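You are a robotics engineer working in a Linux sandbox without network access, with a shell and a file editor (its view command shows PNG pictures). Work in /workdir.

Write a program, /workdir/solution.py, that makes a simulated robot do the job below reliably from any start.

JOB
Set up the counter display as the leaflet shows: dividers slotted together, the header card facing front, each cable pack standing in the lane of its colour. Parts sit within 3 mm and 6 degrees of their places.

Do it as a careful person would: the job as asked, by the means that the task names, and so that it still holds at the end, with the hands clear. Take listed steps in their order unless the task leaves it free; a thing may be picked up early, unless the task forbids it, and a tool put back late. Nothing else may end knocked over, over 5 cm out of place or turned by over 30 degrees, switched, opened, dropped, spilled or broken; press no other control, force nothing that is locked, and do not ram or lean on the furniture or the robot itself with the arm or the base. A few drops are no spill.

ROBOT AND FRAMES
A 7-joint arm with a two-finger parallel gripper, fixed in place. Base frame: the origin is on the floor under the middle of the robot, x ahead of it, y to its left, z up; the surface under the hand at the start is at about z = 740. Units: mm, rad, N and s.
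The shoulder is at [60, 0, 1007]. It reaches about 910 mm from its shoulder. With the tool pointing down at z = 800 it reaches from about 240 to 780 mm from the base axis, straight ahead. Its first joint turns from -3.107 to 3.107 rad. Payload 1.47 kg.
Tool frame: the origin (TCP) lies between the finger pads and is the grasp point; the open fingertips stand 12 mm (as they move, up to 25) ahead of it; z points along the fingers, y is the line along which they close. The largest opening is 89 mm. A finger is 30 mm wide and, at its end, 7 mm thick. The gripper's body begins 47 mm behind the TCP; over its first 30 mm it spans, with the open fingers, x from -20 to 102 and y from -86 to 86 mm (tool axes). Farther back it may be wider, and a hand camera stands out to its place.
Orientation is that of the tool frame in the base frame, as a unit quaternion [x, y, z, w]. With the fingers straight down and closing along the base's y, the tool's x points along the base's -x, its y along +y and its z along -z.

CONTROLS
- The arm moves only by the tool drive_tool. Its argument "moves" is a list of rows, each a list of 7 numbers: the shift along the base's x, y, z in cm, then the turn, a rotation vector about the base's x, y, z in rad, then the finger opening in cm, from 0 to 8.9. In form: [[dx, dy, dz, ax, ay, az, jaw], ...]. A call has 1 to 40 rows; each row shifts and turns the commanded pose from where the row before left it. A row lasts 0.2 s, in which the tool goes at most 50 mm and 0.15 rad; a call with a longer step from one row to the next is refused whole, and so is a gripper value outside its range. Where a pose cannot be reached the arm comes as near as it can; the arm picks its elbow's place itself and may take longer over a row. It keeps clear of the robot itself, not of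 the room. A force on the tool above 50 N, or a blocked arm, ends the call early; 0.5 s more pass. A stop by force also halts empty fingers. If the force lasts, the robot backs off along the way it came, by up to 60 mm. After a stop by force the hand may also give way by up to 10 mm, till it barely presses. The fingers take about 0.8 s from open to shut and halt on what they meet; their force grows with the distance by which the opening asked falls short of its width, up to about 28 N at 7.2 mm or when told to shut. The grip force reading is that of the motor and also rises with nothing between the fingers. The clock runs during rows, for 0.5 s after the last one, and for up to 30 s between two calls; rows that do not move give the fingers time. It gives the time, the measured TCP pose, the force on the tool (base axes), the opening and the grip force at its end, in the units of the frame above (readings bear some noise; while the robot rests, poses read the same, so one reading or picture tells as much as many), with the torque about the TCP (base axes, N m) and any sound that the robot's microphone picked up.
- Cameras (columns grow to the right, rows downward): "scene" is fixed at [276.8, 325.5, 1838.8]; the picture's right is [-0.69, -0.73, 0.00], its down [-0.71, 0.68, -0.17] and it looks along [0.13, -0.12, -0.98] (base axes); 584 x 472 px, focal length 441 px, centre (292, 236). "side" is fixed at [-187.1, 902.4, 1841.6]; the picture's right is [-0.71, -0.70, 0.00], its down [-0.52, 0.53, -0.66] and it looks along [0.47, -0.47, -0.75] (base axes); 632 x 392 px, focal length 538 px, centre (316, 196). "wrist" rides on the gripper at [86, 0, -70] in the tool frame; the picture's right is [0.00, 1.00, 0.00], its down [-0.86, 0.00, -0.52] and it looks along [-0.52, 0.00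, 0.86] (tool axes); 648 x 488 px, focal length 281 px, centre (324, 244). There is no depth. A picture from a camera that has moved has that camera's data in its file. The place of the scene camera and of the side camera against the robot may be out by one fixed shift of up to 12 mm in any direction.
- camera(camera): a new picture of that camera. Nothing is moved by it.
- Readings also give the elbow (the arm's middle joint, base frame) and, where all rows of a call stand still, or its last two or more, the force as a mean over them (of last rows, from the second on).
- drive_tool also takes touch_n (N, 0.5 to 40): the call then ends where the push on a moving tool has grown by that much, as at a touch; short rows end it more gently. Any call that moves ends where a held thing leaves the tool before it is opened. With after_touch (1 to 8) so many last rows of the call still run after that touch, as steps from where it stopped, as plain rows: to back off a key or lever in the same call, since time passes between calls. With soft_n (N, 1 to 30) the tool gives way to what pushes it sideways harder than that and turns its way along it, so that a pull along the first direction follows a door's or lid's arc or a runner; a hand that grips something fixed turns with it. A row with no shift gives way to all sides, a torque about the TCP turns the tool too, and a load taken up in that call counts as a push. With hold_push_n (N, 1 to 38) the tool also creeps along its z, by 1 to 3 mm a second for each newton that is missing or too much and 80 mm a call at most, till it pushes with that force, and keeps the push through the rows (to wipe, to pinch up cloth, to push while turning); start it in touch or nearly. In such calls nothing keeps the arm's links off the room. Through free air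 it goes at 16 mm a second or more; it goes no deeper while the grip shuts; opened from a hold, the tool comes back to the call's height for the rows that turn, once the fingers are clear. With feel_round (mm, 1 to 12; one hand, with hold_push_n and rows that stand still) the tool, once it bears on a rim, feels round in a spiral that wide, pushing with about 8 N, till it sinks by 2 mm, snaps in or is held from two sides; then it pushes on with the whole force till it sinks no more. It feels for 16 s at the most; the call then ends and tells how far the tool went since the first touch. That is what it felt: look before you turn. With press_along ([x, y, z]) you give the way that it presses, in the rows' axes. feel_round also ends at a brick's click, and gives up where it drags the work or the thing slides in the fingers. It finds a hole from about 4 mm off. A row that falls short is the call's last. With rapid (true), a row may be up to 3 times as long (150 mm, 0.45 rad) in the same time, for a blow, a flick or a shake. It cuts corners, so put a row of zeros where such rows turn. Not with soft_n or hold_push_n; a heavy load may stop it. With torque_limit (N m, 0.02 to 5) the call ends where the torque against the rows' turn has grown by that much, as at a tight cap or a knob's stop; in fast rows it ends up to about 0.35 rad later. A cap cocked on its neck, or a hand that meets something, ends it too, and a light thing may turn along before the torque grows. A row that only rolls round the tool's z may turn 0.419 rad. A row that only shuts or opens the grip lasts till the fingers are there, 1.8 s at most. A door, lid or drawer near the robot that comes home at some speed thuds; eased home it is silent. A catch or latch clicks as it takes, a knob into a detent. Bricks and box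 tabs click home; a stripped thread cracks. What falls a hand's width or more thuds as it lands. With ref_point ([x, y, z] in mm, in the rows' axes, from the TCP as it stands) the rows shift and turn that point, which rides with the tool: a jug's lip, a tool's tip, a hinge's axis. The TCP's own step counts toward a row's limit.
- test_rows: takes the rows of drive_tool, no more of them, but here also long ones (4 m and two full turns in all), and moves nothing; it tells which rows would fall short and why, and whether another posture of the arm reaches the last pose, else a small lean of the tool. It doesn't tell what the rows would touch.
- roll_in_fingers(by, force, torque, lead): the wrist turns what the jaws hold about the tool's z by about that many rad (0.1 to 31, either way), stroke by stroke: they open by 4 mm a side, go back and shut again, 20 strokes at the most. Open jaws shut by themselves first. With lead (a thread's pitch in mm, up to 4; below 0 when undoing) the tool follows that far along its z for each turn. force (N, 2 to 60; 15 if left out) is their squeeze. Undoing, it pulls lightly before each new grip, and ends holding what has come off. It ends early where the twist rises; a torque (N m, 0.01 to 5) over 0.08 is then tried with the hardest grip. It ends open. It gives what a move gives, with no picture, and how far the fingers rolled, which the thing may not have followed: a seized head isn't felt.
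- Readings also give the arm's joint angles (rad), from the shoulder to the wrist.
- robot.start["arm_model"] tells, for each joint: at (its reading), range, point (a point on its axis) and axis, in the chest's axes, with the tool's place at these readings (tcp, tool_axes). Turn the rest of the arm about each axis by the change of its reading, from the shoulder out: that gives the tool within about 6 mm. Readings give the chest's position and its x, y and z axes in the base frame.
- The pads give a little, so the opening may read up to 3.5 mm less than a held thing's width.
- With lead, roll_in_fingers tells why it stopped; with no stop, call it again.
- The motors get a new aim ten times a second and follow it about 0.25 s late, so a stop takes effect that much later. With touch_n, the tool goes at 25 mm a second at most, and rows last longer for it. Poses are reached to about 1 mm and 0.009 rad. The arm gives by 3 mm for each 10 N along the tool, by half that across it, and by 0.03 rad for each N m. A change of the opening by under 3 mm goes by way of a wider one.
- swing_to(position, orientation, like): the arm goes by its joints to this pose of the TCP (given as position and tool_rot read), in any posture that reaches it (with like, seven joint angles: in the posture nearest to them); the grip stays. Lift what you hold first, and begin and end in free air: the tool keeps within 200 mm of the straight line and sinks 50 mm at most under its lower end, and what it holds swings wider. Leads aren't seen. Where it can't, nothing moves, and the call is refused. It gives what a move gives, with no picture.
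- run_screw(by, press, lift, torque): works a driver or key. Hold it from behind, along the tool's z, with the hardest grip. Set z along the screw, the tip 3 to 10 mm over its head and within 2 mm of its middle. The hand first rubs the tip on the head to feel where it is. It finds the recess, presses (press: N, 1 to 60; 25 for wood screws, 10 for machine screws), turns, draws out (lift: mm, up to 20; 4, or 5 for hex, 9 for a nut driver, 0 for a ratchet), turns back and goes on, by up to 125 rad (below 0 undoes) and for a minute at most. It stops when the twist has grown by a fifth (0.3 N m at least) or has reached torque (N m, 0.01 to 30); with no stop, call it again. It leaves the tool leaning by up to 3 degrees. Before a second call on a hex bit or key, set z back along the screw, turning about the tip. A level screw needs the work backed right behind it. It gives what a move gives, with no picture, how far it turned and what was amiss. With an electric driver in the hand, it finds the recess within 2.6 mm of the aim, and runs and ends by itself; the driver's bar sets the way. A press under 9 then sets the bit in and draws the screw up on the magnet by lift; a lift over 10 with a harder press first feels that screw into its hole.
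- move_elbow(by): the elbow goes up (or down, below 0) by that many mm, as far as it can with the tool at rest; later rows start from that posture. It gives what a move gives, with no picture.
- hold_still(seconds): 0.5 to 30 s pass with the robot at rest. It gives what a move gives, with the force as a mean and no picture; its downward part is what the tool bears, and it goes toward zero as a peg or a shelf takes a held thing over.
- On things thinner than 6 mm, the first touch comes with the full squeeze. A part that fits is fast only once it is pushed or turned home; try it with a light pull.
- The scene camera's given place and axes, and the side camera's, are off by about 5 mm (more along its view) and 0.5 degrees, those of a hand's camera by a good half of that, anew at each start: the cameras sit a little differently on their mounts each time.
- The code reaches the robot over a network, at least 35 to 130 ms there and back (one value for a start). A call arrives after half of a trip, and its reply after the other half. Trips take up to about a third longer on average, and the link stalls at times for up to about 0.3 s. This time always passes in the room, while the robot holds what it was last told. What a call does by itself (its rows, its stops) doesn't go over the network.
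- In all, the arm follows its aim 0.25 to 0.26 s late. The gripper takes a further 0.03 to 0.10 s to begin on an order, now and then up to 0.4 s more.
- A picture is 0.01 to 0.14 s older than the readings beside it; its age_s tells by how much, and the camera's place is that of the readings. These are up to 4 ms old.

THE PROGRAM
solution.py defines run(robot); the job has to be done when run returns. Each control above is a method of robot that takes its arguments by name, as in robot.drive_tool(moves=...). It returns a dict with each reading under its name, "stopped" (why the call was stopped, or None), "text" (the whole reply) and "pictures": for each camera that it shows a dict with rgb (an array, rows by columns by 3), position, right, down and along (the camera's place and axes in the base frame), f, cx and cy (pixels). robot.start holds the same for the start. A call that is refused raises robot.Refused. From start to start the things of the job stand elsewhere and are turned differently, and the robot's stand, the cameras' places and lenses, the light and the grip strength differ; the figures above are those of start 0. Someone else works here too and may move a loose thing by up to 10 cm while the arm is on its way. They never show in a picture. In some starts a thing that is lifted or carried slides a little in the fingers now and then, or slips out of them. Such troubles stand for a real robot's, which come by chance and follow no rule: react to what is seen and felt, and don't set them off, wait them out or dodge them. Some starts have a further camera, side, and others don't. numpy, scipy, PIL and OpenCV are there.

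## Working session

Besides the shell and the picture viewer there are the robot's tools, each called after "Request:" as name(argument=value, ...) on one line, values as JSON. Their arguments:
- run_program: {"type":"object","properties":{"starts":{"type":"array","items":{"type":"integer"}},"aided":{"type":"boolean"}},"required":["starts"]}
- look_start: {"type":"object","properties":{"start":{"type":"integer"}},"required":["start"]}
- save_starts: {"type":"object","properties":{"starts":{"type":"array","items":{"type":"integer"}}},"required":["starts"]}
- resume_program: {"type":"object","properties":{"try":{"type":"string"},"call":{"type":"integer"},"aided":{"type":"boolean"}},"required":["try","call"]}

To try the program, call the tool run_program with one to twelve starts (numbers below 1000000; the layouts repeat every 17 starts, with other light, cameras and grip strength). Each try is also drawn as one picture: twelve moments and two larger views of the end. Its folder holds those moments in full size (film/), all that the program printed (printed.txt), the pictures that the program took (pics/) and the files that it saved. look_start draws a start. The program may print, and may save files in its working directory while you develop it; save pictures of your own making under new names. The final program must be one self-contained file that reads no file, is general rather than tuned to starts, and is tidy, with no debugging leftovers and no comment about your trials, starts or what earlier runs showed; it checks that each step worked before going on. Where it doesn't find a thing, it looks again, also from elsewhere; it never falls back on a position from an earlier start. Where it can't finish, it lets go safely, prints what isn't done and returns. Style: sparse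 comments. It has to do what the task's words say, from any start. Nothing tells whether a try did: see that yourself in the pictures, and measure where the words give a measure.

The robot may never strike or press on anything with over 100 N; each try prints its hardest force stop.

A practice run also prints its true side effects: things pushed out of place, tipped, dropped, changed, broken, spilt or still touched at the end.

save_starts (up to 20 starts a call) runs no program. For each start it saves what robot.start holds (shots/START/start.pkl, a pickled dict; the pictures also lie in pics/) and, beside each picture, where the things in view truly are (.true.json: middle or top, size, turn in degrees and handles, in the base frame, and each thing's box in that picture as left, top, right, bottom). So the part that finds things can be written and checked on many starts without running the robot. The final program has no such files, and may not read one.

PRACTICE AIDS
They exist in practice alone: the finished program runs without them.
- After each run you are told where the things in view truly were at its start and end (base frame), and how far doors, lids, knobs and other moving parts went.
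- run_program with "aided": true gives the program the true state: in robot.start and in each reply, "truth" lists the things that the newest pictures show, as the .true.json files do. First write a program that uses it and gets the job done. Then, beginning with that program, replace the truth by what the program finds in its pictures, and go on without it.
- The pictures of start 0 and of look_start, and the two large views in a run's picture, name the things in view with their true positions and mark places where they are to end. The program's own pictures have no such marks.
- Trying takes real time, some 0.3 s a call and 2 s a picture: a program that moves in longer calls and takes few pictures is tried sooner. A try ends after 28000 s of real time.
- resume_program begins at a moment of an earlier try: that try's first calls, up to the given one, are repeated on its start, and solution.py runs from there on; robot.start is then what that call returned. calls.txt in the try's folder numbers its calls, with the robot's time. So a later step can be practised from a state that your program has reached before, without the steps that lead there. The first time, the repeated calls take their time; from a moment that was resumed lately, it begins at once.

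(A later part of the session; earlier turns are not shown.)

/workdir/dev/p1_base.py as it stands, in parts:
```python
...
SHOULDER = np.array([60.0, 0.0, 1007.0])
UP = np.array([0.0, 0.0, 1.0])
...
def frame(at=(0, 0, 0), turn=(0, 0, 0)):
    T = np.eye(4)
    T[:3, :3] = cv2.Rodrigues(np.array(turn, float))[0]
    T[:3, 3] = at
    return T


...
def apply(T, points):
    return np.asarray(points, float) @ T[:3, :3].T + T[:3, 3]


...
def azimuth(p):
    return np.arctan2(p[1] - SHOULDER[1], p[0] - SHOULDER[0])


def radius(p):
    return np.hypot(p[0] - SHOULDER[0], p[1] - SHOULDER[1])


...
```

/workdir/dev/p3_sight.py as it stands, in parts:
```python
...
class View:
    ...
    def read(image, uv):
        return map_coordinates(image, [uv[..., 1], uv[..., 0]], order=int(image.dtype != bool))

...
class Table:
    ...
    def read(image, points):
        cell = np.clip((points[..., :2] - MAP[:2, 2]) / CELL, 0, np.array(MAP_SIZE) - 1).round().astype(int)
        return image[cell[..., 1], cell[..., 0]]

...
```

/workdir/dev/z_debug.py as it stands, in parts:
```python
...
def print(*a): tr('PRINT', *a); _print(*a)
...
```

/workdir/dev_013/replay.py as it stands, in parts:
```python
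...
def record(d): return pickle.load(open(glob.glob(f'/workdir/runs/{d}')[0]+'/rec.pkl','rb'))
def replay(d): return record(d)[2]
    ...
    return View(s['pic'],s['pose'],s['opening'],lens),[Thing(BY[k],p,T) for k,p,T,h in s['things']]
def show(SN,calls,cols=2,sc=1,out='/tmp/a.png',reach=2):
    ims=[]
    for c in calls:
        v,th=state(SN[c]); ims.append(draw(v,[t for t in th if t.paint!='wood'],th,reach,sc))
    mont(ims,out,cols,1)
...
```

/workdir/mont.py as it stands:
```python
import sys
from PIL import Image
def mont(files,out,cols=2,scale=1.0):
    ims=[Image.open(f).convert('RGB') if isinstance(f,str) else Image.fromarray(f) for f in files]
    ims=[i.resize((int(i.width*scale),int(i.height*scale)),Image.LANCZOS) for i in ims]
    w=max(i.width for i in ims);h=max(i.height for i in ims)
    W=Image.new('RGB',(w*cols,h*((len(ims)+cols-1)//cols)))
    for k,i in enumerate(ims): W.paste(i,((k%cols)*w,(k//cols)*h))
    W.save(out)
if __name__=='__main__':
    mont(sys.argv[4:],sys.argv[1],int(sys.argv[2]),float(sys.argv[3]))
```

```bash
cd /workdir && grep -nE "PLAN|PRINT|LOCATE|REVIEW|stop:|CATCH|FEEL|REFUSED|time" runs/014_start37/trace.txt | cut -c1-220 | head -40; echo; grep -nE "PLAN|PRINT|LOCATE|REVIEW|stop:|CATCH|FEEL|REFUSED|time" runs/014_start19/trace.txt | cut -c1-220 | head -70
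```

```text
12:45 PLAN long divider long divider [ 57. 735. 770.] tilts 20 20 w 3 to [218. 465. 770.] [-0. -0.  1.]
23:75    stop: stopped in row 30: the force on the tool changed by as much  [0.1 0.1 0.6] [218.8 463.2 797.6]
28:85 PLAN short divider at 60 mm short divider [ 64. 658. 770.] tilts 10 10 w 3 to [258. 420. 770.] [ 0. -0.  1.]
40:122 PLAN short divider at 0 mm short divider [-20. 743. 770.] tilts 20 20 w 3 to [218. 465. 770.] [ 0. -0.  1.]
44:130    stop: stopped in row 1: the held thing left the tool; the commande [0.1 0.7 0.1] [-18.2 739.6 830.7]
45:130 PRINT Trying again: the part slipped out.
48:149 LOCATE short divider 4 0.70 [230.2 827.  751.3] up [ -0. -61. -79.] TRUE [-138.2  -56.    18.7] 0
49:165 LOCATE short divider 4 0.63 [229.9 829.2 762.6] up [  -1.   -6. -100.] TRUE [-137.9  -58.2    7.4] 0
50:165 REVIEW short divider [229.9 829.2 762.6] up [  -1.   -6. -100.] TRUE [-137.9  -58.2    7.4] 0
51:165 PLAN short divider at 0 mm short divider [ 92. 771. 770.] tilts 35 35 w 3 to [218. 465. 770.] [ 0. -0.  1.]
63:204 NOPLAN short divider 1 short divider at -60 mm
64:204 NOPLAN short divider 15 aside
65:204 NOPLAN short divider 30 aside
66:204 NOPLAN short divider 39 aside
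67:204 PRINT Trying again: the hand cannot get at the short divider.
71:219 REVIEW short divider [229.9 829.2 762.6] up [  -1.   -6. -100.] TRUE [-250.9  -87.2    7.4] 0
72:219 NOPLAN short divider 1 short divider at -60 mm
73:219 NOPLAN short divider 15 aside
74:219 NOPLAN short divider 30 aside
75:219 NOPLAN short divider 39 aside
76:219 PRINT Trying again: the hand cannot get at the short divider.
84:235 REVIEW short divider [229.9 829.2 762.6] up [  -1.   -6. -100.] TRUE [-250.9  -87.2    7.4] 0
85:235 NOPLAN short divider 1 short divider at -60 mm
86:235 NOPLAN short divider 15 aside
87:235 NOPLAN short divider 30 aside
88:235 NOPLAN short divider 39 aside
89:235 PRINT Trying again: the hand cannot get at the short divider.
98:251 REVIEW short divider [229.9 829.2 762.6] up [  -1.   -6. -100.] TRUE [-250.9  -87.2    7.4] 0
99:251 NOPLAN short divider 1 short divider at -60 mm
100:251 NOPLAN short divider 15 aside
101:251 NOPLAN short divider 30 aside
102:251 NOPLAN short divider 38 aside
103:251 PRINT Trying again: the hand cannot get at the short divider.
110:267 REVIEW short divider [229.9 829.2 762.6] up [  -1.   -6. -100.] TRUE [-250.9  -87.2    7.4] 0
111:267 NOPLAN short divider 1 short divider at -60 mm
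112:267 NOPLAN short divider 15 aside
113:267 NOPLAN short divider 30 aside
114:267 NOPLAN short divider 40 aside
115:267 PRINT Trying again: the hand cannot get at the short divider.
118:283 REVIEW short divider [229.9 829.2 762.6] up [  -1.   -6. -100.] TRUE [-250.9  -87.2    7.4] 0

12:45 PLAN long divider long divider [509. 531. 770.] tilts 15 15 w 3 to [440. 259. 771.] [-0. -0.  1.]
23:78    stop: stopped in row 30: the force on the tool changed by as much  [ 0.2 -0.2  0. ] [439.8 257.5 798.2]
28:88 PLAN short divider at 60 mm short divider [460. 591. 770.] tilts 10 10 w 3 to [434. 200. 771.] [ 0. -0.  1.]
40:124 PLAN short divider at 0 mm short divider [460. 470. 770.] tilts 10 10 w 3 to [441. 260. 771.] [ 0. -0.  1.]
52:156 PLAN short divider at -60 mm short divider [559. 531. 770.] tilts 15 15 w 3 to [448. 319. 771.] [ 0. -0.  1.]
73:194 PLAN header card header card [579. -49. 832.] tilts 10 10 w 3 to [490. 254. 832.] [0. 0. 1.]
82:228    stop: stopped in row 30: the force on the tool changed by as much  [1.3 0.7 1.1] [490.  252.6 913.5]
87:238 PLAN blue pack, back row blue cable pack [ 307. -187.  791.] tilts 11 11 w 40 to [461. 226. 796.] [-0. -0.  1.]
99:260 PLAN red pack, back row red cable pack [364. -17. 791.] tilts 11 11 w 40 to [473. 346. 796.] [-0. -0.  1.]
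111:280 PLAN orange pack, back row orange cable pack [294. -32. 791.] tilts 11 11 w 40 to [455. 167. 796.] [-0. -0.  1.]
122:298    stop: stopped in row 30: the force on the tool changed by as much  [ 0.4 -1.  -0.6] [450.9 167.3 852.4]
124:301 PLAN yellow pack, back row yellow cable pack [ 467. -121.  791.] tilts 11 11 w 40 to [467. 286. 796.] [-0. -0.  1.]
147:328 PLAN red pack, front row red cable pack [446. -11. 791.] tilts 11 11 w 40 to [430. 351. 796.] [-0. -0.  1.]
159:349 PLAN orange pack, front row orange cable pack [505. -29. 791.] tilts 11 11 w 40 to [411. 172. 796.] [0. 0. 1.]
170:367    stop: stopped in row 30: the force on the tool changed by as much  [ 0.3  0.  -0.1] [405.1 173.1 852.7]
172:370 PLAN yellow pack, front row yellow cable pack [406.  60. 791.] tilts 11 11 w 40 to [423. 291. 796.] [-0. -0.  1.]
176:380 PRINT Trying again: the arm did not get there (out of reach).
180:403 LOCATE yellow cable pack 4 0.87 [484.9 102.1 789.9] up [-76.  -2.  65.] TRUE [ 0.1 -0.1  0.1] 50
181:419 LOCATE yellow cable pack 4 0.85 [485.2 102.2 790. ] up [-76.  -1.  65.] TRUE [-0.2 -0.2  0. ] 50
182:419 LOCATE blue cable pack 4 0.72 [549.7  86.9 755.3] up [  0. 100.  -0.] TRUE [ 0.3  0.1 -0.3] 90
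183:435 LOCATE blue cable pack 4 0.76 [549.7  87.  754.9] up [ -0. 100.   0.] TRUE [ 0.3 -0.   0.1] 90
184:435 REVIEW yellow cable pack [485.2 102.2 790. ] up [-76.  -1.  65.] TRUE [-0.2 -0.2  0. ] 50
185:435 REVIEW blue cable pack [549.7  87.  754.9] up [ -0. 100.   0.] TRUE [ 0.3 -0.   0.1] 90
186:435 PLAN yellow pack, front row yellow cable pack [485. 102. 790.] tilts 50 11 w 40 to [424. 291. 796.] [0. 0. 1.]
198:456 NOPLAN blue cable pack 1 blue pack, front row
199:456 PLAN aside blue cable pack [550.  87. 755.] tilts 15 75 w 48 to [420.  20. 791.] [0. 0. 1.]
201:461    stop: stopped in row 7: the force on the tool changed by as much a [-2.4  0.1  0.5] [554.8  86.1 802.2]
202:461 PRINT Trying again: the hand met something on its way to the blue cable pack.
205:477 REVIEW blue cable pack [549.7  86.9 755.8] up [ -0. 100.   0.] TRUE [ 0.3  0.1 -0.8] 90
206:477 NOPLAN blue cable pack 1 blue pack, front row
207:477 PLAN aside blue cable pack [550.  87. 756.] tilts 15 75 w 48 to [420.  20. 791.] [0. 0. 1.]
209:483    stop: stopped in row 7: the force on the tool changed by as much a [-1.   0.2 -0.4] [555.4  87.1 804.5]
210:483 PRINT Trying again: the hand met something on its way to the blue cable pack.
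213:499 REVIEW blue cable pack [549.9  86.9 755.7] up [ -0. 100.   0.] TRUE [ 0.1  0.1 -0.7] 90
214:499 NOPLAN blue cable pack 1 blue pack, front row
215:499 PLAN aside blue cable pack [550.  87. 756.] tilts 15 75 w 48 to [420.  20. 791.] [0. 0. 1.]
217:504    stop: stopped in row 7: the force on the tool changed by as much a [-1.6 -0.3  1.7] [557.3  87.9 805.2]
218:504 PRINT Trying again: the hand met something on its way to the blue cable pack.
221:520 REVIEW blue cable pack [549.7  87.1 755.8] up [ -0. 100.   0.] TRUE [ 0.3 -0.1 -0.8] 90
222:520 NOPLAN blue cable pack 1 blue pack, front row
223:520 PLAN aside blue cable pack [550.  87. 756.] tilts 15 75 w 48 to [420.  20. 791.] [0. 0. 1.]
225:525    stop: stopped in row 7: the force on the tool changed by as much a [ 0.6 -0.8  0.6] [554.7  87.1 801.7]
226:525 PRINT Trying again: the hand met something on its way to the blue cable pack.
229:541 REVIEW blue cable pack [549.5  86.9 755.9] up [ -0. 100.   0.] TRUE [ 0.5  0.1 -0.9] 90
230:541 NOPLAN blue cable pack 1 blue pack, front row
231:541 PLAN aside blue cable pack [550.  87. 756.] tilts 15 75 w 48 to [420.  20. 791.] [0. 0. 1.]
233:548    stop: stopped in row 7: the force on the tool changed by as much a [-0.4  0.2  0.7] [555.7  86.3 805.1]
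234:548 PRINT Trying again: the hand met something on its way to the blue cable pack.
237:564 REVIEW blue cable pack [550.  87. 756.] up [ -0. 100.   0.] TRUE [-0. -0. -1.] 90
238:564 NOPLAN blue cable pack 1 blue pack, front row
239:564 PLAN aside blue cable pack [550.  87. 756.] tilts 15 75 w 48 to [420.  20. 791.] [0. 0. 1.]
241:569    stop: stopped in row 7: the force on the tool changed by as much a [-0.7  0.1  0.9] [557.   86.9 805.3]
242:569 PRINT Trying again: the hand met something on its way to the blue cable pack.
245:585 REVIEW blue cable pack [549.7  86.7 755.7] up [ -0. 100.   0.] TRUE [ 0.3  0.3 -0.7] 90
246:585 NOPLAN blue cable pack 1 blue pack, front row
247:585 PLAN aside blue cable pack [550.  87. 756.] tilts 15 75 w 48 to [420.  20. 791.] [0. 0. 1.]
249:590    stop: stopped in row 7: the force on the tool changed by as much a [-0.1 -0.9  0.9] [554.9  86.9 803.8]
250:590 PRINT Trying again: the hand met something on its way to the blue cable pack.
253:606 REVIEW blue cable pack [549.7  86.9 755.7] up [ -0. 100.   0.] TRUE [ 0.3  0.1 -0.7] 90
254:606 NOPLAN blue cable pack 1 blue pack, front row
255:606 PLAN aside blue cable pack [550.  87. 756.] tilts 15 75 w 48 to [420.  20. 791.] [0. 0. 1.]
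257:610    stop: stopped in row 7: the force on the tool changed by as much a [-0.3  0.4  0.7] [556.2  86.7 805.2]
258:610 PRINT Trying again: the hand met something on its way to the blue cable pack.
261:626 REVIEW blue cable pack [549.8  87.  755.7] up [ -0. 100.   0.] TRUE [ 0.2  0.  -0.7] 90
262:626 NOPLAN blue cable pack 1 blue pack, front row
263:626 PLAN aside blue cable pack [550.  87. 756.] tilts 15 75 w 48 to [420.  20. 791.] [0. 0. 1.]
265:631    stop: stopped in row 7: the force on the tool changed by as much a [-0.2  0.7  2. ] [556.1  87.3 805.1]
266:631 PRINT Trying again: the hand met something on its way to the blue cable pack.
267:631 PRINT Stopped: a step would not work.
268:632 PRINT Not done: blue pack, front row.
```

```bash
cd /workdir && sed -n 170,203p runs/014_start19/trace.txt | cut -c1-200; cat > dev/calls.py <<'EOF'
exec(open('/workdir/dev/replay.py').read())
d,a,b=sys.argv[1],int(sys.argv[2]),int(sys.argv[3])
start,LOG,SN=record(d)
for j in range(a-1,b):
    n,k,rep=LOG[j]
    if not isinstance(rep,dict): print(j+1,n,rep); continue
    if n=='camera': continue
    m=np.array(k.get('moves',[[0]*7])); T=frame(rep['position'],Rotation.from_quat(rep['tool_rot']).as_rotvec())
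    print(j+1,n[:5],len(m),(m[:,:3].sum(0)*10).round(1),m[-1,6].round(1),'t',rep['clock'],rep['position'],'z',T[:3,2].round(2),'w',rep['grip_width'],'F',rep['contact_force'],'q',np.round(rep['joint angles'],1),(rep.get('stopped') or '')[:int(sys.argv[4]) if len(sys.argv)>4 else 40],rep.get('sound') or '')
EOF
python dev/calls.py 014_start19 370 390; python dev/calls.py 014_start19 457 462 400
```

```text
367    stop: stopped in row 30: the force on the tool changed by as much  [ 0.3  0.  -0.1] [405.1 173.1 852.7]
367   seated [-1.1  0.2 -1.3 -0.1 -0.1 -0.4] w 39.10
370 PLAN yellow pack, front row yellow cable pack [406.  60. 791.] tilts 11 11 w 40 to [423. 291. 796.] [-0. -0.  1.]
373   fit yellow cable pack 0.94 [-0.2 -0.3 -0.   0.   0.   1.6]
376   trim [-0.3  0.6 -0.3  0.   0.1  0. ]
377   held 39.30 [-0.5  0.6 -0.4  0.   0.1  0. ]
380 PRINT Trying again: the arm did not get there (out of reach).
385   seated [-194.5  -22.4  192.9   -2.6   12.2   87.4] w 39.30
403   fit stand 0.70 [-0.3  0.4 -0.   0.   0.   0.1]
403   fit blue cable pack 0.02 [1.4 2.2 0.  0.  0.  3. ]
403 LOCATE yellow cable pack 4 0.87 [484.9 102.1 789.9] up [-76.  -2.  65.] TRUE [ 0.1 -0.1  0.1] 50
419 LOCATE yellow cable pack 4 0.85 [485.2 102.2 790. ] up [-76.  -1.  65.] TRUE [-0.2 -0.2  0. ] 50
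419 LOCATE blue cable pack 4 0.72 [549.7  86.9 755.3] up [  0. 100.  -0.] TRUE [ 0.3  0.1 -0.3] 90
435 LOCATE blue cable pack 4 0.76 [549.7  87.  754.9] up [ -0. 100.   0.] TRUE [ 0.3 -0.   0.1] 90
435 REVIEW yellow cable pack [485.2 102.2 790. ] up [-76.  -1.  65.] TRUE [-0.2 -0.2  0. ] 50
435 REVIEW blue cable pack [549.7  87.  754.9] up [ -0. 100.   0.] TRUE [ 0.3 -0.   0.1] 90
435 PLAN yellow pack, front row yellow cable pack [485. 102. 790.] tilts 50 11 w 40 to [424. 291. 796.] [0. 0. 1.]
438   trim [-0.6  0.3 -0.6  0.1 -0.1  0. ]
440   trim [ 0.2 -0.7 -0.2  0.1 -0.2 -0. ]
441   held 39.20 [ 0.6 -0.5 -0.5  0.   0.2 -0. ]
444   carried 200
445   fit yellow cable pack 0.95 [-0.6 -0.1 -1.4 -0.3  0.3  0.2]
445   fit stand 0.93 [-0.1  0.2  0.  -0.  -0.  -0. ]
447   fit yellow cable pack 0.98 [-0.1 -0.2  0.4  0.4  0.2  0.1]
447   fit stand 0.93 [-0.1 -0.4  0.  -0.  -0.  -0.1]
450   trim [-0.2  0.2 -0.3  0.1  0.3  0.1]
452   down [ 0.8  0.1  0.3 -0.  -0.2  0.1] [-0.2  0.5 -1. ] [ 2.  1. -1.]
453   seated [-0.1  0.2 -1.7 -0.  -0.2  0.1] w 39.20
456 NOPLAN blue cable pack 1 blue pack, front row
456 PLAN aside blue cable pack [550.  87. 755.] tilts 15 75 w 48 to [420.  20. 791.] [0. 0. 1.]
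460   trim [-0.1  0.2 -0.2  0.  -0.1 -0. ]
461    stop: stopped in row 7: the force on the tool changed by as much a [-2.4  0.1  0.5] [554.8  86.1 802.2]
461 PRINT Trying again: the hand met something on its way to the blue cable pack.
477   fit stand 0.70 [0.4 0.  0.  0.  0.  0.1]
370 drive 6 [  0.   0. 185.] 4.6 t 734.5 [403.9, 172.2, 1076.6] z [ 0.2  -0.02 -0.98] w 46.4 F [0.2, 0.1, 0.2] q [ 0.6 -0.5 -0.1  2.2 -0.2  1.2 -2.4]  
371 swing 1 [0 0 0] 0 t 737.1 [401.5, 58.4, 1078.0] z [ 0.19  0.03 -0.98] w 46.4 F [0.5, -0.2, 0.8] q [ 1.  -0.8 -0.6  2.3 -0.5  1.4 -2.7]  
372 drive 5 [   0.    0. -150.] 8.9 t 738.7 [400.4, 57.9, 928.7] z [ 0.19  0.03 -0.98] w 88.8 F [0.3, -0.1, 0.3] q [ 1.  -0.7 -0.8  2.7 -0.6  0.9 -2.6]  
374 drive 3 [  0.3  -0.2 -40. ] 5.2 t 740.0 [401.8, 59.0, 888.9] z [ 0.18  0.04 -0.98] w 51.8 F [0.4, 0.2, -0.3] q [ 1.  -0.7 -0.9  2.7 -0.7  0.8 -2.6]  
375 drive 8 [  0.   0. -40.] 5.2 t 742.2 [402.9, 57.9, 848.5] z [ 0.18  0.04 -0.98] w 51.8 F [-0.1, 0.0, 0.2] q [ 1.1 -0.5 -1.   2.8 -0.8  0.6 -2.6]  
376 drive 1 [-1.1  0.5 -0.2] 5.2 t 743.0 [401.7, 59.2, 848.6] z [ 0.19  0.04 -0.98] w 51.8 F [0.3, -0.1, -0.3] q [ 1.1 -0.5 -1.   2.8 -0.8  0.6 -2.6]  
377 drive 1 [0. 0. 0.] 2.8 t 744.2 [401.8, 59.2, 848.8] z [ 0.19  0.04 -0.98] w 39.3 F [-0.8, -0.2, 1.2] q [ 1.1 -0.5 -1.   2.8 -0.8  0.6 -2.6]  
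378 drive 4 [ 0.  0. 30.] 2.8 t 745.6 [400.2, 59.5, 878.8] z [ 0.19  0.04 -0.98] w 39.3 F [0.7, 0.4, -0.3] q [ 1.  -0.6 -0.9  2.7 -0.7  0.8 -2.6]  
379 drive 40 [  8.   99.8 172.8] 2.8 t 751.7 [408.2, 105.3, 1051.3] z [ 0.18  0.06 -0.98] w 39.3 F [-0.2, 0.4, -0.8] q [ 2.7 -1.9 -0.3  2.2 -1.4  2.7 -3.1]  
380 drive 36 [-34.3 137.1  -2.2] 2.8 t 752.5 [408.0, 105.0, 1051.7] z [ 0.18  0.06 -0.98] w 39.3 F [0.6, 0.8, -0.8] q [ 2.7 -1.9 -0.3  2.2 -1.4  2.7 -3.1]  
381 drive 1 [0. 0. 0.] 2.8 t 753.3 [408.1, 105.0, 1051.6] z [ 0.18  0.06 -0.98] w 39.3 F [-0.6, 0.6, -0.6] q [ 2.7 -1.9 -0.3  2.2 -1.4  2.7 -3.1]  
382 drive 4 [ 0.  0. 30.] 2.8 t 754.7 [407.3, 105.4, 1082.9] z [ 0.18  0.06 -0.98] w 39.3 F [0.5, 0.1, 0.5] q [ 2.7 -1.8 -0.4  2.1 -1.4  2.6 -3.1]  
383 drive 23 [  -6.1  -46.4 -111.1] 2.8 t 756.0 [407.2, 104.9, 1044.7] z [ 0.18  0.06 -0.98] w 39.3 F [-0.6, -0.5, -0.4] q [ 2.8 -1.9 -0.3  2.2 -1.4  2.7 -3.1]  
384 drive 40 [   0.     0.  -158.3] 2.8 t 756.8 [407.3, 104.9, 1044.9] z [ 0.18  0.06 -0.98] w 39.3 F [0.0, 0.1, -0.3] q [ 2.8 -1.9 -0.3  2.2 -1.4  2.7 -3.1]  
385 drive 37 [   0.     0.  -146.4] 2.8 t 757.6 [407.3, 104.9, 1044.8] z [ 0.18  0.06 -0.98] w 39.3 F [0.5, -0.4, -0.5] q [ 2.8 -1.9 -0.3  2.2 -1.4  2.7 -3.1]  
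386 drive 1 [0. 0. 0.] 4.6 t 758.6 [407.3, 104.9, 1044.8] z [ 0.18  0.06 -0.98] w 45.9 F [-0.4, -0.2, -0.8] q [ 2.8 -1.9 -0.3  2.2 -1.4  2.7 -3.1]  
387 drive 5 [-6.7  0.9 39.4] 4.6 t 760.1 [400.5, 106.7, 1083.2] z [ 0.18  0.06 -0.98] w 45.9 F [-0.3, 0.3, 0.0] q [ 2.7 -1.8 -0.4  2.1 -1.3  2.6 -3. ]  
388 swing 1 [0 0 0] 0 t 762.1 [250.5, 62.5, 1188.4] z [ 0.38 -0.01 -0.93] w 45.9 F [0.3, -0.4, 0.1] q [ 1.6 -1.2 -0.2  2.2 -0.6  2.  -2.5]  
389 swing 1 [0 0 0] 0 t 764.0 [294.0, 172.7, 1078.3] z [-0. -0. -1.] w 45.9 F [0.2, 0.5, -0.5] q [ 0.6 -0.6  0.   2.3 -0.   1.5 -2. ]  
390 drive 2 [  0.   0. -45.] 8.9 t 765.0 [293.7, 173.1, 1033.9] z [ 0. -0. -1.] w 88.9 F [-0.3, -0.9, 0.5] q [ 0.6 -0.7 -0.   2.4 -0.   1.4 -2. ]  
457 swing 1 [0 0 0] 0 t 904.5 [556.4, 86.4, 1077.5] z [-0.26  0.01 -0.97] w 46.1 F [0.3, 0.3, -0.4] q [0.1 0.3 0.  1.2 0.  1.8 0.2]  
458 drive 8 [   0.    0. -250.] 5.5 t 906.7 [558.1, 87.4, 826.7] z [-0.26  0.   -0.97] w 54.9 F [-0.6, -0.4, -0.1] q [0.1 0.5 0.  1.8 0.  1.1 0.2]  
459 drive 1 [-1.7 -0.3  0.2] 5.5 t 907.5 [555.1, 87.0, 827.0] z [-0.26  0.   -0.97] w 54.9 F [0.1, 0.3, 0.0] q [0.1 0.5 0.  1.8 0.  1.1 0.2]  
460 drive 1 [ 0.7 -0.  -0.1] 5.5 t 908.2 [555.9, 86.8, 827.1] z [-0.26  0.   -0.97] w 54.9 F [-0.4, 0.4, 0.3] q [0.1 0.5 0.  1.8 0.  1.1 0.2]  
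461 drive 10 [  1.    0.4 -45. ] 5.5 t 910.3 [554.8, 86.1, 802.2] z [-0.26  0.   -0.97] w 54.9 F [-2.4, 0.1, 0.5] q [0.1 0.5 0.  1.8 0.  1.1 0.2] stopped in row 7: the force on the tool changed by as much as was asked; the commanded pose now lies on the row's line, as far along as the tool got 
462 drive 8 [  0.   0. 275.] 5.5 t 912.5 [554.6, 86.8, 1076.5] z [-0.26  0.   -0.97] w 54.9 F [-0.5, 0.5, -1.2] q [0.1 0.3 0.  1.3 0.  1.8 0.2]  
```

View /workdir/runs/014_start19/film.png

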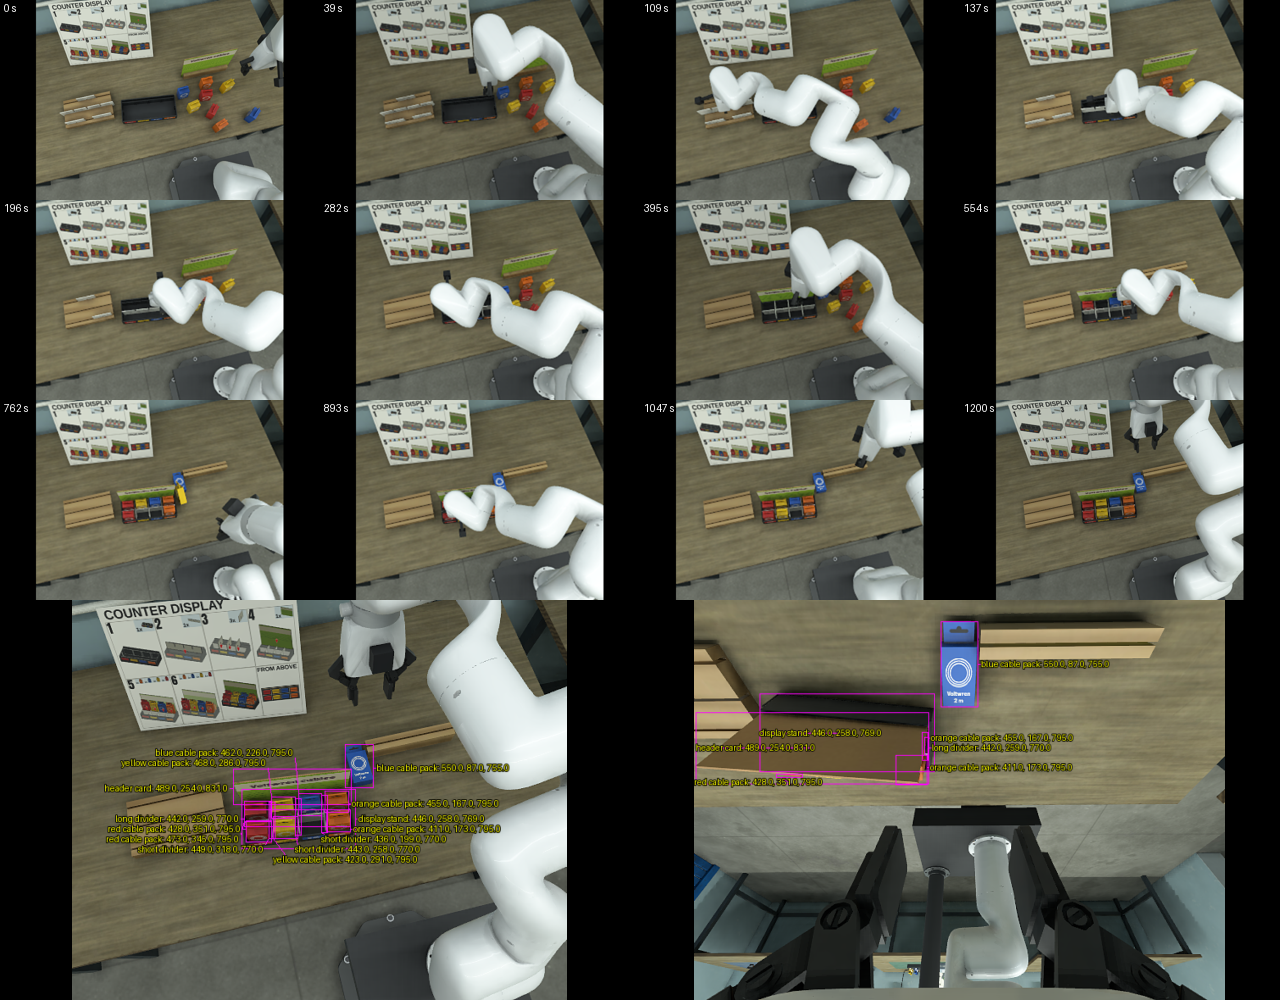

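```bash
cd /workdir && cat > /tmp/q.py <<'EOF'
exec(open('/workdir/dev/replay.py').read())
import matplotlib
EOF
python /tmp/q.py 2>&1 | tail -1
cat > dev/t9.py <<'EOF'
exec(open('/workdir/dev/replay.py').read())
rows=[]
for d in ['014_start19','014_start33','014_start34','014_start44','014_start37']:
    start,LOG,SN=record(d); prev=start
    for j,(n,k,rep) in enumerate(LOG):
        if not isinstance(rep,dict): continue
        if n=='drive_tool':
            T=frame(rep['position'],Rotation.from_quat(rep['tool_rot']).as_rotvec()); w=apply(T,(0,0,-247))
            def sw(r):
                T=frame(r['position'],Rotation.from_quat(r['tool_rot']).as_rotvec()); w=apply(T,(0,0,-247))-SHOULDER; e=np.array(r['elbow'])-SHOULDER
                u=w/np.linalg.norm(w); a=UP-u*u[2]; a/=np.linalg.norm(a); return np.degrees(np.arctan2(e@np.cross(u,a),e@a))
            s0,s1=sw(prev),sw(rep)
            if abs(s1-s0)>14: print(d[-2:],j+1,len(k['moves']),'sw',round(s0),round(s1),'r',round(radius(w)),'z',round(w[2]),'az',round(np.degrees(azimuth(w))),'el',np.round(prev['elbow']),np.round(rep['elbow']),np.round(prev['joint angles'],1),np.round(rep['joint angles'],1))
        prev=rep
EOF
python dev/t9.py | cut -c1-230
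```

```text
ModuleNotFoundError: No module named 'matplotlib'Traceback (most recent call last):
  File "/workdir/dev/t9.py", line 12, in <module>
    s0,s1=sw(prev),sw(rep)
          ~~^^^^^^
  File "/workdir/dev/t9.py", line 10, in sw
    T=frame(r['position'],Rotation.from_quat(r['tool_rot']).as_rotvec()); w=apply(T,(0,0,-247))-SHOULDER; e=np.array(r['elbow'])-SHOULDER
            ~^^^^^^^^^^^^
KeyError: 'position'
```

```bash
cd /workdir && grep -nE "PLAN|PRINT|LOCATE|REVIEW|left the|CATCH|FEEL|REFUSED|time" runs/014_start33/trace.txt | cut -c1-180 | sed -n 1,50p
```

```text
12:46 PLAN long divider long divider [128. 736. 770.] tilts 20 20 w 3 to [318. 511. 770.] [-0.  0.  1.]
28:90 PLAN short divider at 60 mm short divider [135. 658. 770.] tilts 10 10 w 3 to [352. 462. 770.] [-0. -0.  1.]
40:131 PLAN short divider at 0 mm short divider [ 49. 743. 770.] tilts 20 20 w 3 to [319. 512. 770.] [-0. -0.  1.]
50:157   CATCH [ 0.9  0.6  5.3  0.1 -0.3 -0. ] [-1.5 -1.4  4.4] [  1. -10.  -6.]
56:183 PLAN short divider at -60 mm short divider [163. 771. 770.] tilts 35 35 w 3 to [285. 562. 770.] [-0. -0.  1.]
77:223 PLAN header card header card [586. 373. 832.] tilts 10 10 w 3 to [358. 539. 831.] [ 0. -0.  1.]
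85:255   CATCH [ 0.6  0.4  5.   0.1 -0.3  0. ] [-1.4  2.2  3.7] [-17.  -6.  -9.]
94:287 PLAN blue pack, back row blue cable pack [425. 359. 791.] tilts 11 11 w 40 to [355. 498. 795.] [ 0. -0.  1.]
98:296    stop: stopped in row 22: the held thing left the tool; the command [ 0.   0.  -0.6] [ 413.6  373.  1051.8]
99:296 PRINT Trying again: the part slipped out.
106:314 LOCATE blue cable pack 4 0.53 [509.8 366.  771.2] up [99. 16.  4.] TRUE [ 1.2 -1.  -2.2] 73
107:330 LOCATE blue cable pack 4 0.59 [508.6 368.  773.7] up [ 92. -23.  32.] TRUE [ 2.4 -3.  -4.7] 73
108:330 REVIEW blue cable pack [508.6 368.  773.7] up [ 92. -23.  32.] TRUE [ 2.4 -3.  -4.7] 73
109:330 PLAN red pack, back row red cable pack [405. 253. 791.] tilts 11 11 w 40 to [289. 597. 795.] [-0.  0.  1.]
113:340    stop: stopped in row 10: the held thing left the tool; the command [ 0.2  0.5 -0.3] [ 404.2  250.1 1007.7]
114:340 PRINT Trying again: the part slipped out.
123:359 LOCATE red cable pack 4 0.75 [404.2 253.7 791.2] up [  0.   0. 100.] TRUE [ 0.8  0.3 -0.2] 0
124:375 LOCATE red cable pack 4 0.82 [404.5 253.9 790.5] up [  0.   0. 100.] TRUE [0.5 0.1 0.5] 0
125:375 LOCATE blue cable pack 4 0.54 [509.2 368.2 763.2] up [95. 32.  3.] TRUE [ 1.8 -3.2  5.8] 73
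126:391 LOCATE blue cable pack 4 0.58 [509.2 368.4 773.5] up [ 92. -23.  32.] TRUE [ 1.8 -3.4 -4.5] 73
127:391 REVIEW blue cable pack [509.2 368.4 773.5] up [ 92. -23.  32.] TRUE [ 1.8 -3.4 -4.5] 73
128:391 PLAN red pack, back row red cable pack [405. 254. 791.] tilts 11 11 w 40 to [289. 597. 795.] [ 0. -0.  1.]
140:412 PLAN blue pack, back row blue cable pack [520. 108. 791.] tilts 11 11 w 40 to [355. 498. 795.] [-0.  0.  1.]
153:432 PLAN orange pack, back row orange cable pack [607. 264. 791.] tilts 11 11 w 40 to [388. 448. 795.] [-0.  0.  1.]
166:451 PLAN yellow pack, back row yellow cable pack [574. 176. 791.] tilts 11 11 w 40 to [321. 547. 795.] [-0.  0.  1.]
189:482 PLAN yellow pack, front row yellow cable pack [279. 287. 791.] tilts 11 11 w 40 to [285. 523. 795.] [-0.  0.  1.]
201:502 PLAN orange pack, front row orange cable pack [334. 211. 791.] tilts 11 11 w 40 to [352. 423. 795.] [-0.  0.  1.]
214:522 PLAN red pack, front row red cable pack [541. 316. 791.] tilts 11 11 w 40 to [251. 572. 795.] [-0.  0.  1.]
226:543 NOPLAN blue cable pack 1 blue pack, front row
227:543 PLAN aside blue cable pack [509. 368. 774.] tilts 17 60 w 30 to [420. 220. 791.] [0. 0. 1.]
230:547 PRINT Trying again: the hand met something on its way to the blue cable pack.
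232:563 LOCATE blue cable pack 4 0.93 [495.3 367.9 755.7] up [  -0. -100.    0.] TRUE [-0.3  0.1 -0.7] 90
233:579 LOCATE blue cable pack 4 0.96 [495. 368. 755.] up [ -0. 100.   0.] TRUE [-0.  0. -0.] 90
234:579 REVIEW blue cable pack [495. 368. 755.] up [ -0. 100.   0.] TRUE [-0.  0. -0.] 90
235:579 NOPLAN blue cable pack 1 blue pack, front row
236:579 PLAN aside blue cable pack [495. 368. 755.] tilts 15 75 w 48 to [320. 260. 791.] [0. 0. 1.]
241:589 PRINT Trying again: the arm did not get there (out of reach).
248:619 REVIEW blue cable pack [496.3 368.1 755.5] up [ -0. 100.   0.] TRUE [-0.3 -0.1 -0.5] 90
249:619 NOPLAN blue cable pack 1 blue pack, front row
250:619 PLAN aside blue cable pack [496. 368. 755.] tilts 15 75 w 48 to [320. 260. 791.] [0. 0. 1.]
254:629    stop: stopped in row 7: the held thing left the tool; the commande [ 0.5 -0.1  0.9] [500.5 369.  883.6]
255:629 PRINT Trying again: the part slipped out.
257:648 LOCATE blue cable pack 4 0.95 [496.8 367.8 755.5] up [  -0. -100.    0.] TRUE [ 0.2  0.2 -0.5] 90
258:664 LOCATE blue cable pack 4 0.95 [496.4 367.9 754.8] up [  -0. -100.    0.] TRUE [0.6 0.1 0.2] 90
259:664 REVIEW blue cable pack [496.4 367.9 754.8] up [  -0. -100.    0.] TRUE [0.6 0.1 0.2] 90
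260:664 NOPLAN blue cable pack 1 blue pack, front row
261:664 PLAN aside blue cable pack [496. 368. 755.] tilts 15 75 w 48 to [400. 240. 791.] [0. 0. 1.]
266:673 PRINT Trying again: the arm did not get there (out of reach).
273:701 REVIEW blue cable pack [495.3 367.9 755.8] up [  -0. -100.    0.] TRUE [-0.3  0.1 -0.8] 90
274:701 NOPLAN blue cable pack 1 blue pack, front row
```

```bash
cd /workdir && sed -i "s/if not isinstance(rep,dict): continue/if not isinstance(rep,dict) or 'position' not in rep: continue/" dev/t9.py && python dev/t9.py | cut -c1-230; python dev/calls.py 014_start33 580 604 100 | cut -c1-250
```

```text
19 337 40 sw 18 1 r 453 z 1291 az 53 el [  30.  -90. 1290.] [  80.   19. 1304.] [ 0.8 -0.4 -0.9  2.6 -0.6  0.7 -2.6] [ 1.1 -0.1 -0.2  1.9 -0.2  1.2 -2.1]
19 379 40 sw 27 139 r 318 z 1294 az 17 el [  20. -142. 1262.] [337. -96. 955.] [ 1.  -0.6 -0.9  2.7 -0.7  0.8 -2.6] [ 2.7 -1.9 -0.3  2.2 -1.4  2.7 -3.1]
33 191 30 sw -2 -21 r 491 z 1121 az 78 el [ 140.  272. 1096.] [   5.  144. 1266.] [ 1.3  1.1  0.1  0.9  0.6  0.9 -1.4] [ 2.2  0.4 -1.   2.1 -0.1  0.3  0.8]
33 511 40 sw -26 -7 r 360 z 1213 az 47 el [ -72.   60. 1264.] [   4.  -12. 1300.] [-0.2 -0.6  0.9  2.7  0.7  0.8  2.6] [ 0.5 -0.4  0.3  2.4  0.2  0.9 -0.1]
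33 588 31 sw 0 -56 r 289 z 981 az 45 el [ 246.  140. 1196.] [  33.  268. 1135.] [0.6 0.7 0.  1.5 0.1 1.2 0.5] [ 1.9  1.1 -1.2  2.6 -0.2 -1.3  1. ]
33 589 15 sw -56 -24 r 135 z 984 az 45 el [  33.  268. 1135.] [  88.  188. 1239.] [ 1.9  1.1 -1.2  2.6 -0.2 -1.3  1. ] [ 1.6  0.6 -0.9  3.1 -0.  -1.6  0.4]
33 672 31 sw 0 -28 r 291 z 982 az 35 el [ 246.  136. 1194.] [ 133.  197. 1217.] [0.6 0.7 0.  1.5 0.1 1.2 0.5] [ 1.4  0.7 -0.9  2.6 -0.1 -1.3  0.5]
33 673 13 sw -28 -12 r 160 z 966 az 35 el [ 133.  197. 1217.] [ 178.  150. 1234.] [ 1.4  0.7 -0.9  2.6 -0.1 -1.3  0.5] [ 1.   0.5 -0.4  3.  -0.  -1.7  0.2]
33 676 33 sw -8 -29 r 626 z 1136 az 36 el [ 145.  105. 1269.] [ 183.  190. 1200.] [ 1.   0.3 -0.4  3.1 -0.  -1.5  0.1] [ 1.2  0.7 -0.8  1.4  0.6  1.5  0.3]
33 710 31 sw 0 -54 r 290 z 979 az 45 el [ 245.  136. 1194.] [  36.  263. 1138.] [0.6 0.7 0.  1.5 0.1 1.2 0.5] [ 1.8  1.  -1.2  2.6 -0.1 -1.3  1. ]
33 711 15 sw -54 -26 r 139 z 982 az 46 el [  36.  263. 1138.] [  82.  197. 1231.] [ 1.8  1.  -1.2  2.6 -0.1 -1.3  1. ] [ 1.7  0.6 -0.9  3.1 -0.  -1.7  0.5]
33 749 31 sw 0 -23 r 288 z 979 az 45 el [ 246.  138. 1199.] [ 115.  194. 1225.] [0.6 0.7 0.  1.5 0.2 1.2 0.5] [ 1.5  0.6 -0.7  2.6 -0.1 -1.3  0.4]
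33 750 15 sw -23 -5 r 133 z 985 az 45 el [ 115.  194. 1225.] [ 153.  127. 1258.] [ 1.5  0.6 -0.7  2.6 -0.1 -1.3  0.4] [ 1.   0.4 -0.2  3.1  0.  -1.7  0.1]
33 752 4 sw -5 -34 r 132 z 1015 az 45 el [ 153.  127. 1258.] [  16.  173. 1244.] [ 1.   0.4 -0.2  3.1  0.  -1.7  0.1] [ 2.1  0.6 -1.4  3.2 -0.2 -1.5  0.6]
33 753 35 sw -34 -5 r 622 z 1128 az 36 el [  16.  173. 1244.] [ 213.  130. 1220.] [ 2.1  0.6 -1.4  3.2 -0.2 -1.5  0.6] [ 0.7  0.6 -0.1  1.4  0.2  1.4  0.5]
33 787 31 sw -1 -54 r 291 z 980 az 45 el [ 244.  138. 1195.] [  37.  264. 1140.] [0.6 0.7 0.  1.5 0.1 1.2 0.5] [ 1.8  1.  -1.2  2.6 -0.2 -1.3  1. ]
33 788 15 sw -54 -2 r 128 z 987 az 45 el [  37.  264. 1140.] [ 159.  114. 1263.] [ 1.8  1.  -1.2  2.6 -0.2 -1.3  1. ] [ 0.9  0.4 -0.1  3.1  0.  -1.7  0. ]
33 790 4 sw -2 -51 r 129 z 1018 az 46 el [ 160.  118. 1260.] [ -29.  215. 1191.] [ 0.9  0.4 -0.1  3.1  0.  -1.7  0. ] [ 2.2  0.9 -1.5  3.2 -0.3 -1.5  0.9]
33 791 35 sw -51 -85 r 532 z 1149 az 39 el [ -29.  215. 1191.] [ 221.  237. 1088.] [ 2.2  0.9 -1.5  3.2 -0.3 -1.5  0.9] [ 1.2  1.3 -1.6  1.1 -1.7 -1.7  3.1]
33 792 40 sw -85 -69 r 532 z 1030 az 39 el [ 221.  237. 1088.] [ 209.  253. 1059.] [ 1.2  1.3 -1.6  1.1 -1.7 -1.7  3.1] [ 1.2  1.3 -1.3  1.2 -1.7 -1.4  3. ]
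44 387 28 sw -6 27 r 583 z 1291 az 64 el [  60.   28. 1303.] [ 196.  120. 1244.] [-0.  -0.1  0.6  1.9  0.2  1.3  0.8] [ 0.5  0.5  0.9  1.3 -0.5  1.7 -0.8]
37 204 6 sw 1 21 r 366 z 1279 az 82 el [  71.   60. 1295.] [ 149.  -55. 1288.] [ 2.2  0.  -0.9  2.5 -1.2  0.3  1.6] [ 2.2 -0.5 -0.7  2.2 -0.9  1.   1.2]
580 drive 4 [  0.   0. 115.] 6.2 t 1105.7 [487.2, 287.9, 1077.5] z [ 0. -0. -1.] w 61.9 F [-0.7, -0.9, 0.7] q [ 0.6  0.1 -0.   1.6  0.   1.4  2.2]  
581 swing 1 [0 0 0] 0 t 1109.2 [482.2, 355.4, 1077.7] z [-0.25 -0.02 -0.97] w 61.9 F [0.1, -0.1, -0.4] q [0.6 0.5 0.  1.  0.1 1.8 0.6]  
582 drive 9 [  15.3   12.9 -265. ] 6.2 t 1111.5 [497.0, 368.8, 814.5] z [-0.26 -0.02 -0.97] w 61.9 F [0.6, 0.2, -1.0] q [0.6 0.7 0.  1.5 0.1 1.2 0.5]  
583 drive 9 [  0.  -0. -45.] 6.2 t 1114.0 [496.6, 369.1, 767.6] z [-0.26 -0.02 -0.97] w 61.9 F [0.0, 0.3, 0.1] q [0.6 0.8 0.  1.5 0.1 1.1 0.5]  
584 drive 1 [ 0.6 -0.7 -0.1] 6.2 t 1114.8 [498.6, 367.8, 767.4] z [-0.26 -0.02 -0.97] w 61.9 F [-0.2, 0.5, 0.2] q [0.6 0.8 0.  1.5 0.1 1.1 0.5]  
585 drive 1 [-1.   0.3  0.1] 6.2 t 1115.5 [497.2, 368.7, 768.2] z [-0.26 -0.02 -0.97] w 61.9 F [-0.6, 0.6, 0.7] q [0.6 0.8 0.  1.5 0.1 1.1 0.5]  
586 drive 1 [0. 0. 0.] 3.6 t 1116.8 [497.2, 368.8, 768.6] z [-0.26 -0.03 -0.96] w 47.4 F [-1.7, 1.0, 1.9] q [0.6 0.8 0.  1.5 0.1 1.1 0.5]  
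587 drive 4 [ 0.  0. 30.] 3.6 t 1118.2 [495.5, 367.9, 796.7] z [-0.26 -0.03 -0.96] w 47.4 F [-0.2, 0.1, -0.8] q [0.6 0.7 0.  1.5 0.1 1.2 0.5]  
588 drive 31 [-63.5   5.8 117.5] 3.6 t 1125.4 [433.2, 372.9, 915.3] z [ 0.68  0.68 -0.27] w 47.4 F [-0.2, -0.2, -1.9] q [ 1.9  1.1 -1.2  2.6 -0.2 -1.3  1. ]  
589 drive 15 [-123.1 -123.1  -49.8] 3.6 t 1128.3 [323.8, 264.4, 918.3] z [ 0.68  0.68 -0.27] w 47.4 F [0.6, -0.5, -1.6] q [ 1.6  0.6 -0.9  3.1 -0.  -1.6  0.4]  
590 drive 1 [0. 0. 0.] 3.6 t 1129.1 [323.9, 264.3, 918.2] z [ 0.68  0.68 -0.27] w 47.4 F [-0.5, -0.2, -1.2] q [ 1.6  0.6 -0.9  3.1 -0.  -1.7  0.4]  
591 drive 4 [ 0.  0. 30.] 3.6 t 1130.5 [323.4, 263.7, 947.9] z [ 0.68  0.68 -0.27] w 47.4 F [-0.5, 0.6, -0.7] q [ 1.8  0.3 -1.1  3.2 -0.1 -1.5  0.2]  
592 drive 34 [173.5 103.8 -58. ] 3.6 t 1138.1 [497.4, 368.6, 890.9] z [-0.26 -0.02 -0.97] w 47.4 F [-0.4, 0.0, -0.6] q [ 0.9  0.6 -0.4  1.4  0.3  1.4  0.4]  
593 drive 5 [  0.    0.  -49.7] 3.6 t 1139.7 [497.2, 367.3, 840.9] z [-0.26 -0.02 -0.97] w 47.4 F [-0.7, 0.6, -0.4] q [ 0.9  0.7 -0.4  1.5  0.4  1.3  0.4]  
594 drive 1 [ 0.   0.7 -0.3] 3.6 t 1140.5 [498.0, 368.3, 840.8] z [-0.26 -0.02 -0.97] w 47.4 F [-0.1, -0.4, -0.5] q [ 0.9  0.7 -0.4  1.5  0.4  1.3  0.4]  
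595 drive 1 [-0.6 -0.1 -0.2] 3.6 t 1141.4 [497.6, 369.0, 840.3] z [-0.27 -0.03 -0.96] w 47.4 F [0.5, -0.5, 0.3] q [ 0.9  0.7 -0.4  1.4  0.4  1.3  0.4]  
596 drive 1 [-0.3 -0.7  0.3] 3.6 t 1142.2 [497.1, 367.1, 841.0] z [-0.26 -0.03 -0.96] w 47.4 F [0.8, -0.4, -0.6] q [ 0.9  0.7 -0.4  1.5  0.4  1.3  0.4]  
597 drive 1 [ 0.1  0.9 -0.4] 3.6 t 1143.0 [496.5, 368.5, 840.6] z [-0.26 -0.02 -0.97] w 47.4 F [-0.1, 0.6, -0.5] q [ 0.9  0.7 -0.4  1.5  0.4  1.3  0.4]  
598 drive 1 [ 0.6 -0.3  0. ] 3.6 t 1143.8 [497.5, 367.9, 840.5] z [-0.26 -0.02 -0.97] w 47.4 F [1.1, 0.0, -0.6] q [ 0.9  0.7 -0.4  1.5  0.4  1.3  0.4]  
599 drive 14 [ -0.1   0.1 -20. ] 3.6 t 1147.2 [497.9, 368.7, 820.2] z [-0.27 -0.02 -0.96] w 47.4 F [0.3, 0.2, -0.6] q [ 0.9  0.7 -0.4  1.5  0.4  1.3  0.3]  
600 drive 14 [ -0.3  -0.3 -19.6] 3.6 t 1150.6 [496.6, 368.8, 799.8] z [-0.27 -0.02 -0.96] w 47.4 F [-0.2, 0.2, -0.7] q [ 0.9  0.7 -0.4  1.5  0.4  1.2  0.3]  
601 drive 30 [  0.   0. -36.] 3.6 t 1157.4 [498.0, 368.2, 768.9] z [-0.27 -0.02 -0.96] w 47.4 F [-0.3, 0.1, -0.1] q [ 0.9  0.8 -0.3  1.5  0.4  1.2  0.3] stopped in row 30: the force on the tool changed by as much as was asked; the commanded pose now 
602 drive 1 [0. 0. 0.] 5.8 t 1158.4 [497.4, 367.5, 768.4] z [-0.27 -0.02 -0.96] w 58.0 F [0.1, -0.5, -0.1] q [ 0.9  0.8 -0.3  1.5  0.4  1.2  0.3]  
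603 drive 5 [-0.  0. 40.] 5.8 t 1160.0 [497.3, 368.1, 808.6] z [-0.27 -0.02 -0.96] w 58.0 F [0.7, 0.2, 0.0] q [ 0.9  0.7 -0.4  1.5  0.4  1.2  0.3]  
604 drive 9 [-19.1 -16.1 270. ] 5.8 t 1162.4 [478.2, 350.8, 1079.2] z [-0.27 -0.02 -0.96] w 58.0 F [-0.3, 0.1, 0.0] q [ 0.9  0.5 -0.4  1.   0.3  1.9  0.5]  
```

```bash
cd /workdir && grep -h "time" runs/014_*/trace.txt | grep -v PRINT; ls shots | tr '\n' ' '; python - <<'EOF'
import json,glob
for s in sorted(glob.glob('/workdir/shots/*'),key=lambda p:int(p.split('/')[-1]))[:17]:
    T={}
    for f in glob.glob(s+'/**/*.true.json',recursive=True):
        j=json.load(open(f)); j=j if isinstance(j,list) else j.get('things',j)
        for t in j: T[t['name']]=t
    l=T.get('leaflet'); 
    print(s.split('/')[-1], l and {k:v for k,v in l.items() if k not in('box','name')}, 'stand',T['display stand']['centre'][:2],T['display stand']['yaw'],'long',T.get('long divider',{}).get('centre'), [n for n in T if not any(w in n for w in ('pack','divider','stand','card','leaflet'))])
EOF
```

```text
632 time 1359.10 194.28
64 time 245.54 74.79
798 time 1731.77 207.11
449 time 985.30 125.01
332 time 624.72 95.84
426 time 931.93 114.09
0 1 10 11 12 13 14 15 16 2 3 4 5 6 7 8 9 0 None stand [491.0, 271.0] -85.0 long [510.0, 580.0, 770.0] []
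1 None stand [416.0, 181.0] -112.0 long [510.0, 480.0, 770.0] []
2 {'centre': [839.0, 374.0, 873.0], 'size': [420.0, 193.0, 265.0], 'yaw': -96.0, 'tilt': 0, 'foot_top_z': [740.0, 1005.0]} stand [444.0, 258.0] -97.0 long [510.0, 530.0, 770.0] []
3 None stand [220.0, 467.0] -47.0 long [57.0, 735.0, 770.0] []
4 None stand [308.0, 522.0] -151.0 long [127.0, 735.0, 770.0] []
5 None stand [343.0, 486.0] 58.0 long [127.0, 735.0, 770.0] []
6 None stand [314.0, 501.0] -27.0 long [163.0, 771.0, 770.0] []
7 {'centre': [799.0, 280.0, 873.0], 'size': [420.0, 193.0, 265.0], 'yaw': -76.0, 'tilt': 0, 'foot_top_z': [740.0, 1005.0]} stand [452.0, 158.0] -65.0 long [510.0, 430.0, 770.0] []
8 None stand [412.0, 135.0] 168.0 long [510.0, 430.0, 770.0] []
9 {'centre': [810.0, 217.0, 873.0], 'size': [420.0, 193.0, 265.0], 'yaw': -71.0, 'tilt': 0, 'foot_top_z': [740.0, 1005.0]} stand [503.0, 93.0] -46.0 long [510.0, 380.0, 770.0] []
10 None stand [310.0, 370.0] -145.0 long [127.0, 665.0, 770.0] []
11 None stand [542.0, 288.0] -118.0 long [610.0, 580.0, 770.0] []
12 None stand [219.0, 534.0] -143.0 long [127.0, 735.0, 770.0] []
13 None stand [432.0, 202.0] 68.0 long [510.0, 480.0, 770.0] []
14 None stand [485.0, 250.0] -86.0 long [510.0, 530.0, 770.0] []
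15 None stand [275.0, 475.0] -75.0 long [127.0, 735.0, 770.0] []
16 None stand [321.0, 513.0] -56.0 long [127.0, 735.0, 770.0] []
```

```bash
cd /workdir && cat > /tmp/q.py <<'EOF'
exec(open('/workdir/dev/replay.py').read())
SN=replay('014_start19'); ks=sorted(SN); print([k for k in ks if 460<k<480], ks[:30])
ims=[SN[k]['pic']['rgb'] for k in [k for k in ks if 460<k<480][:4]]
mont(ims,'/tmp/a.png',2,0.8)
EOF
python /tmp/q.py
```

```text
[465, 469, 473, 477] [2, 4, 6, 8, 10, 12, 14, 17, 21, 25, 29, 33, 35, 37, 39, 41, 43, 45, 49, 55, 57, 84, 88, 92, 98, 100, 127, 133, 135, 159]
```

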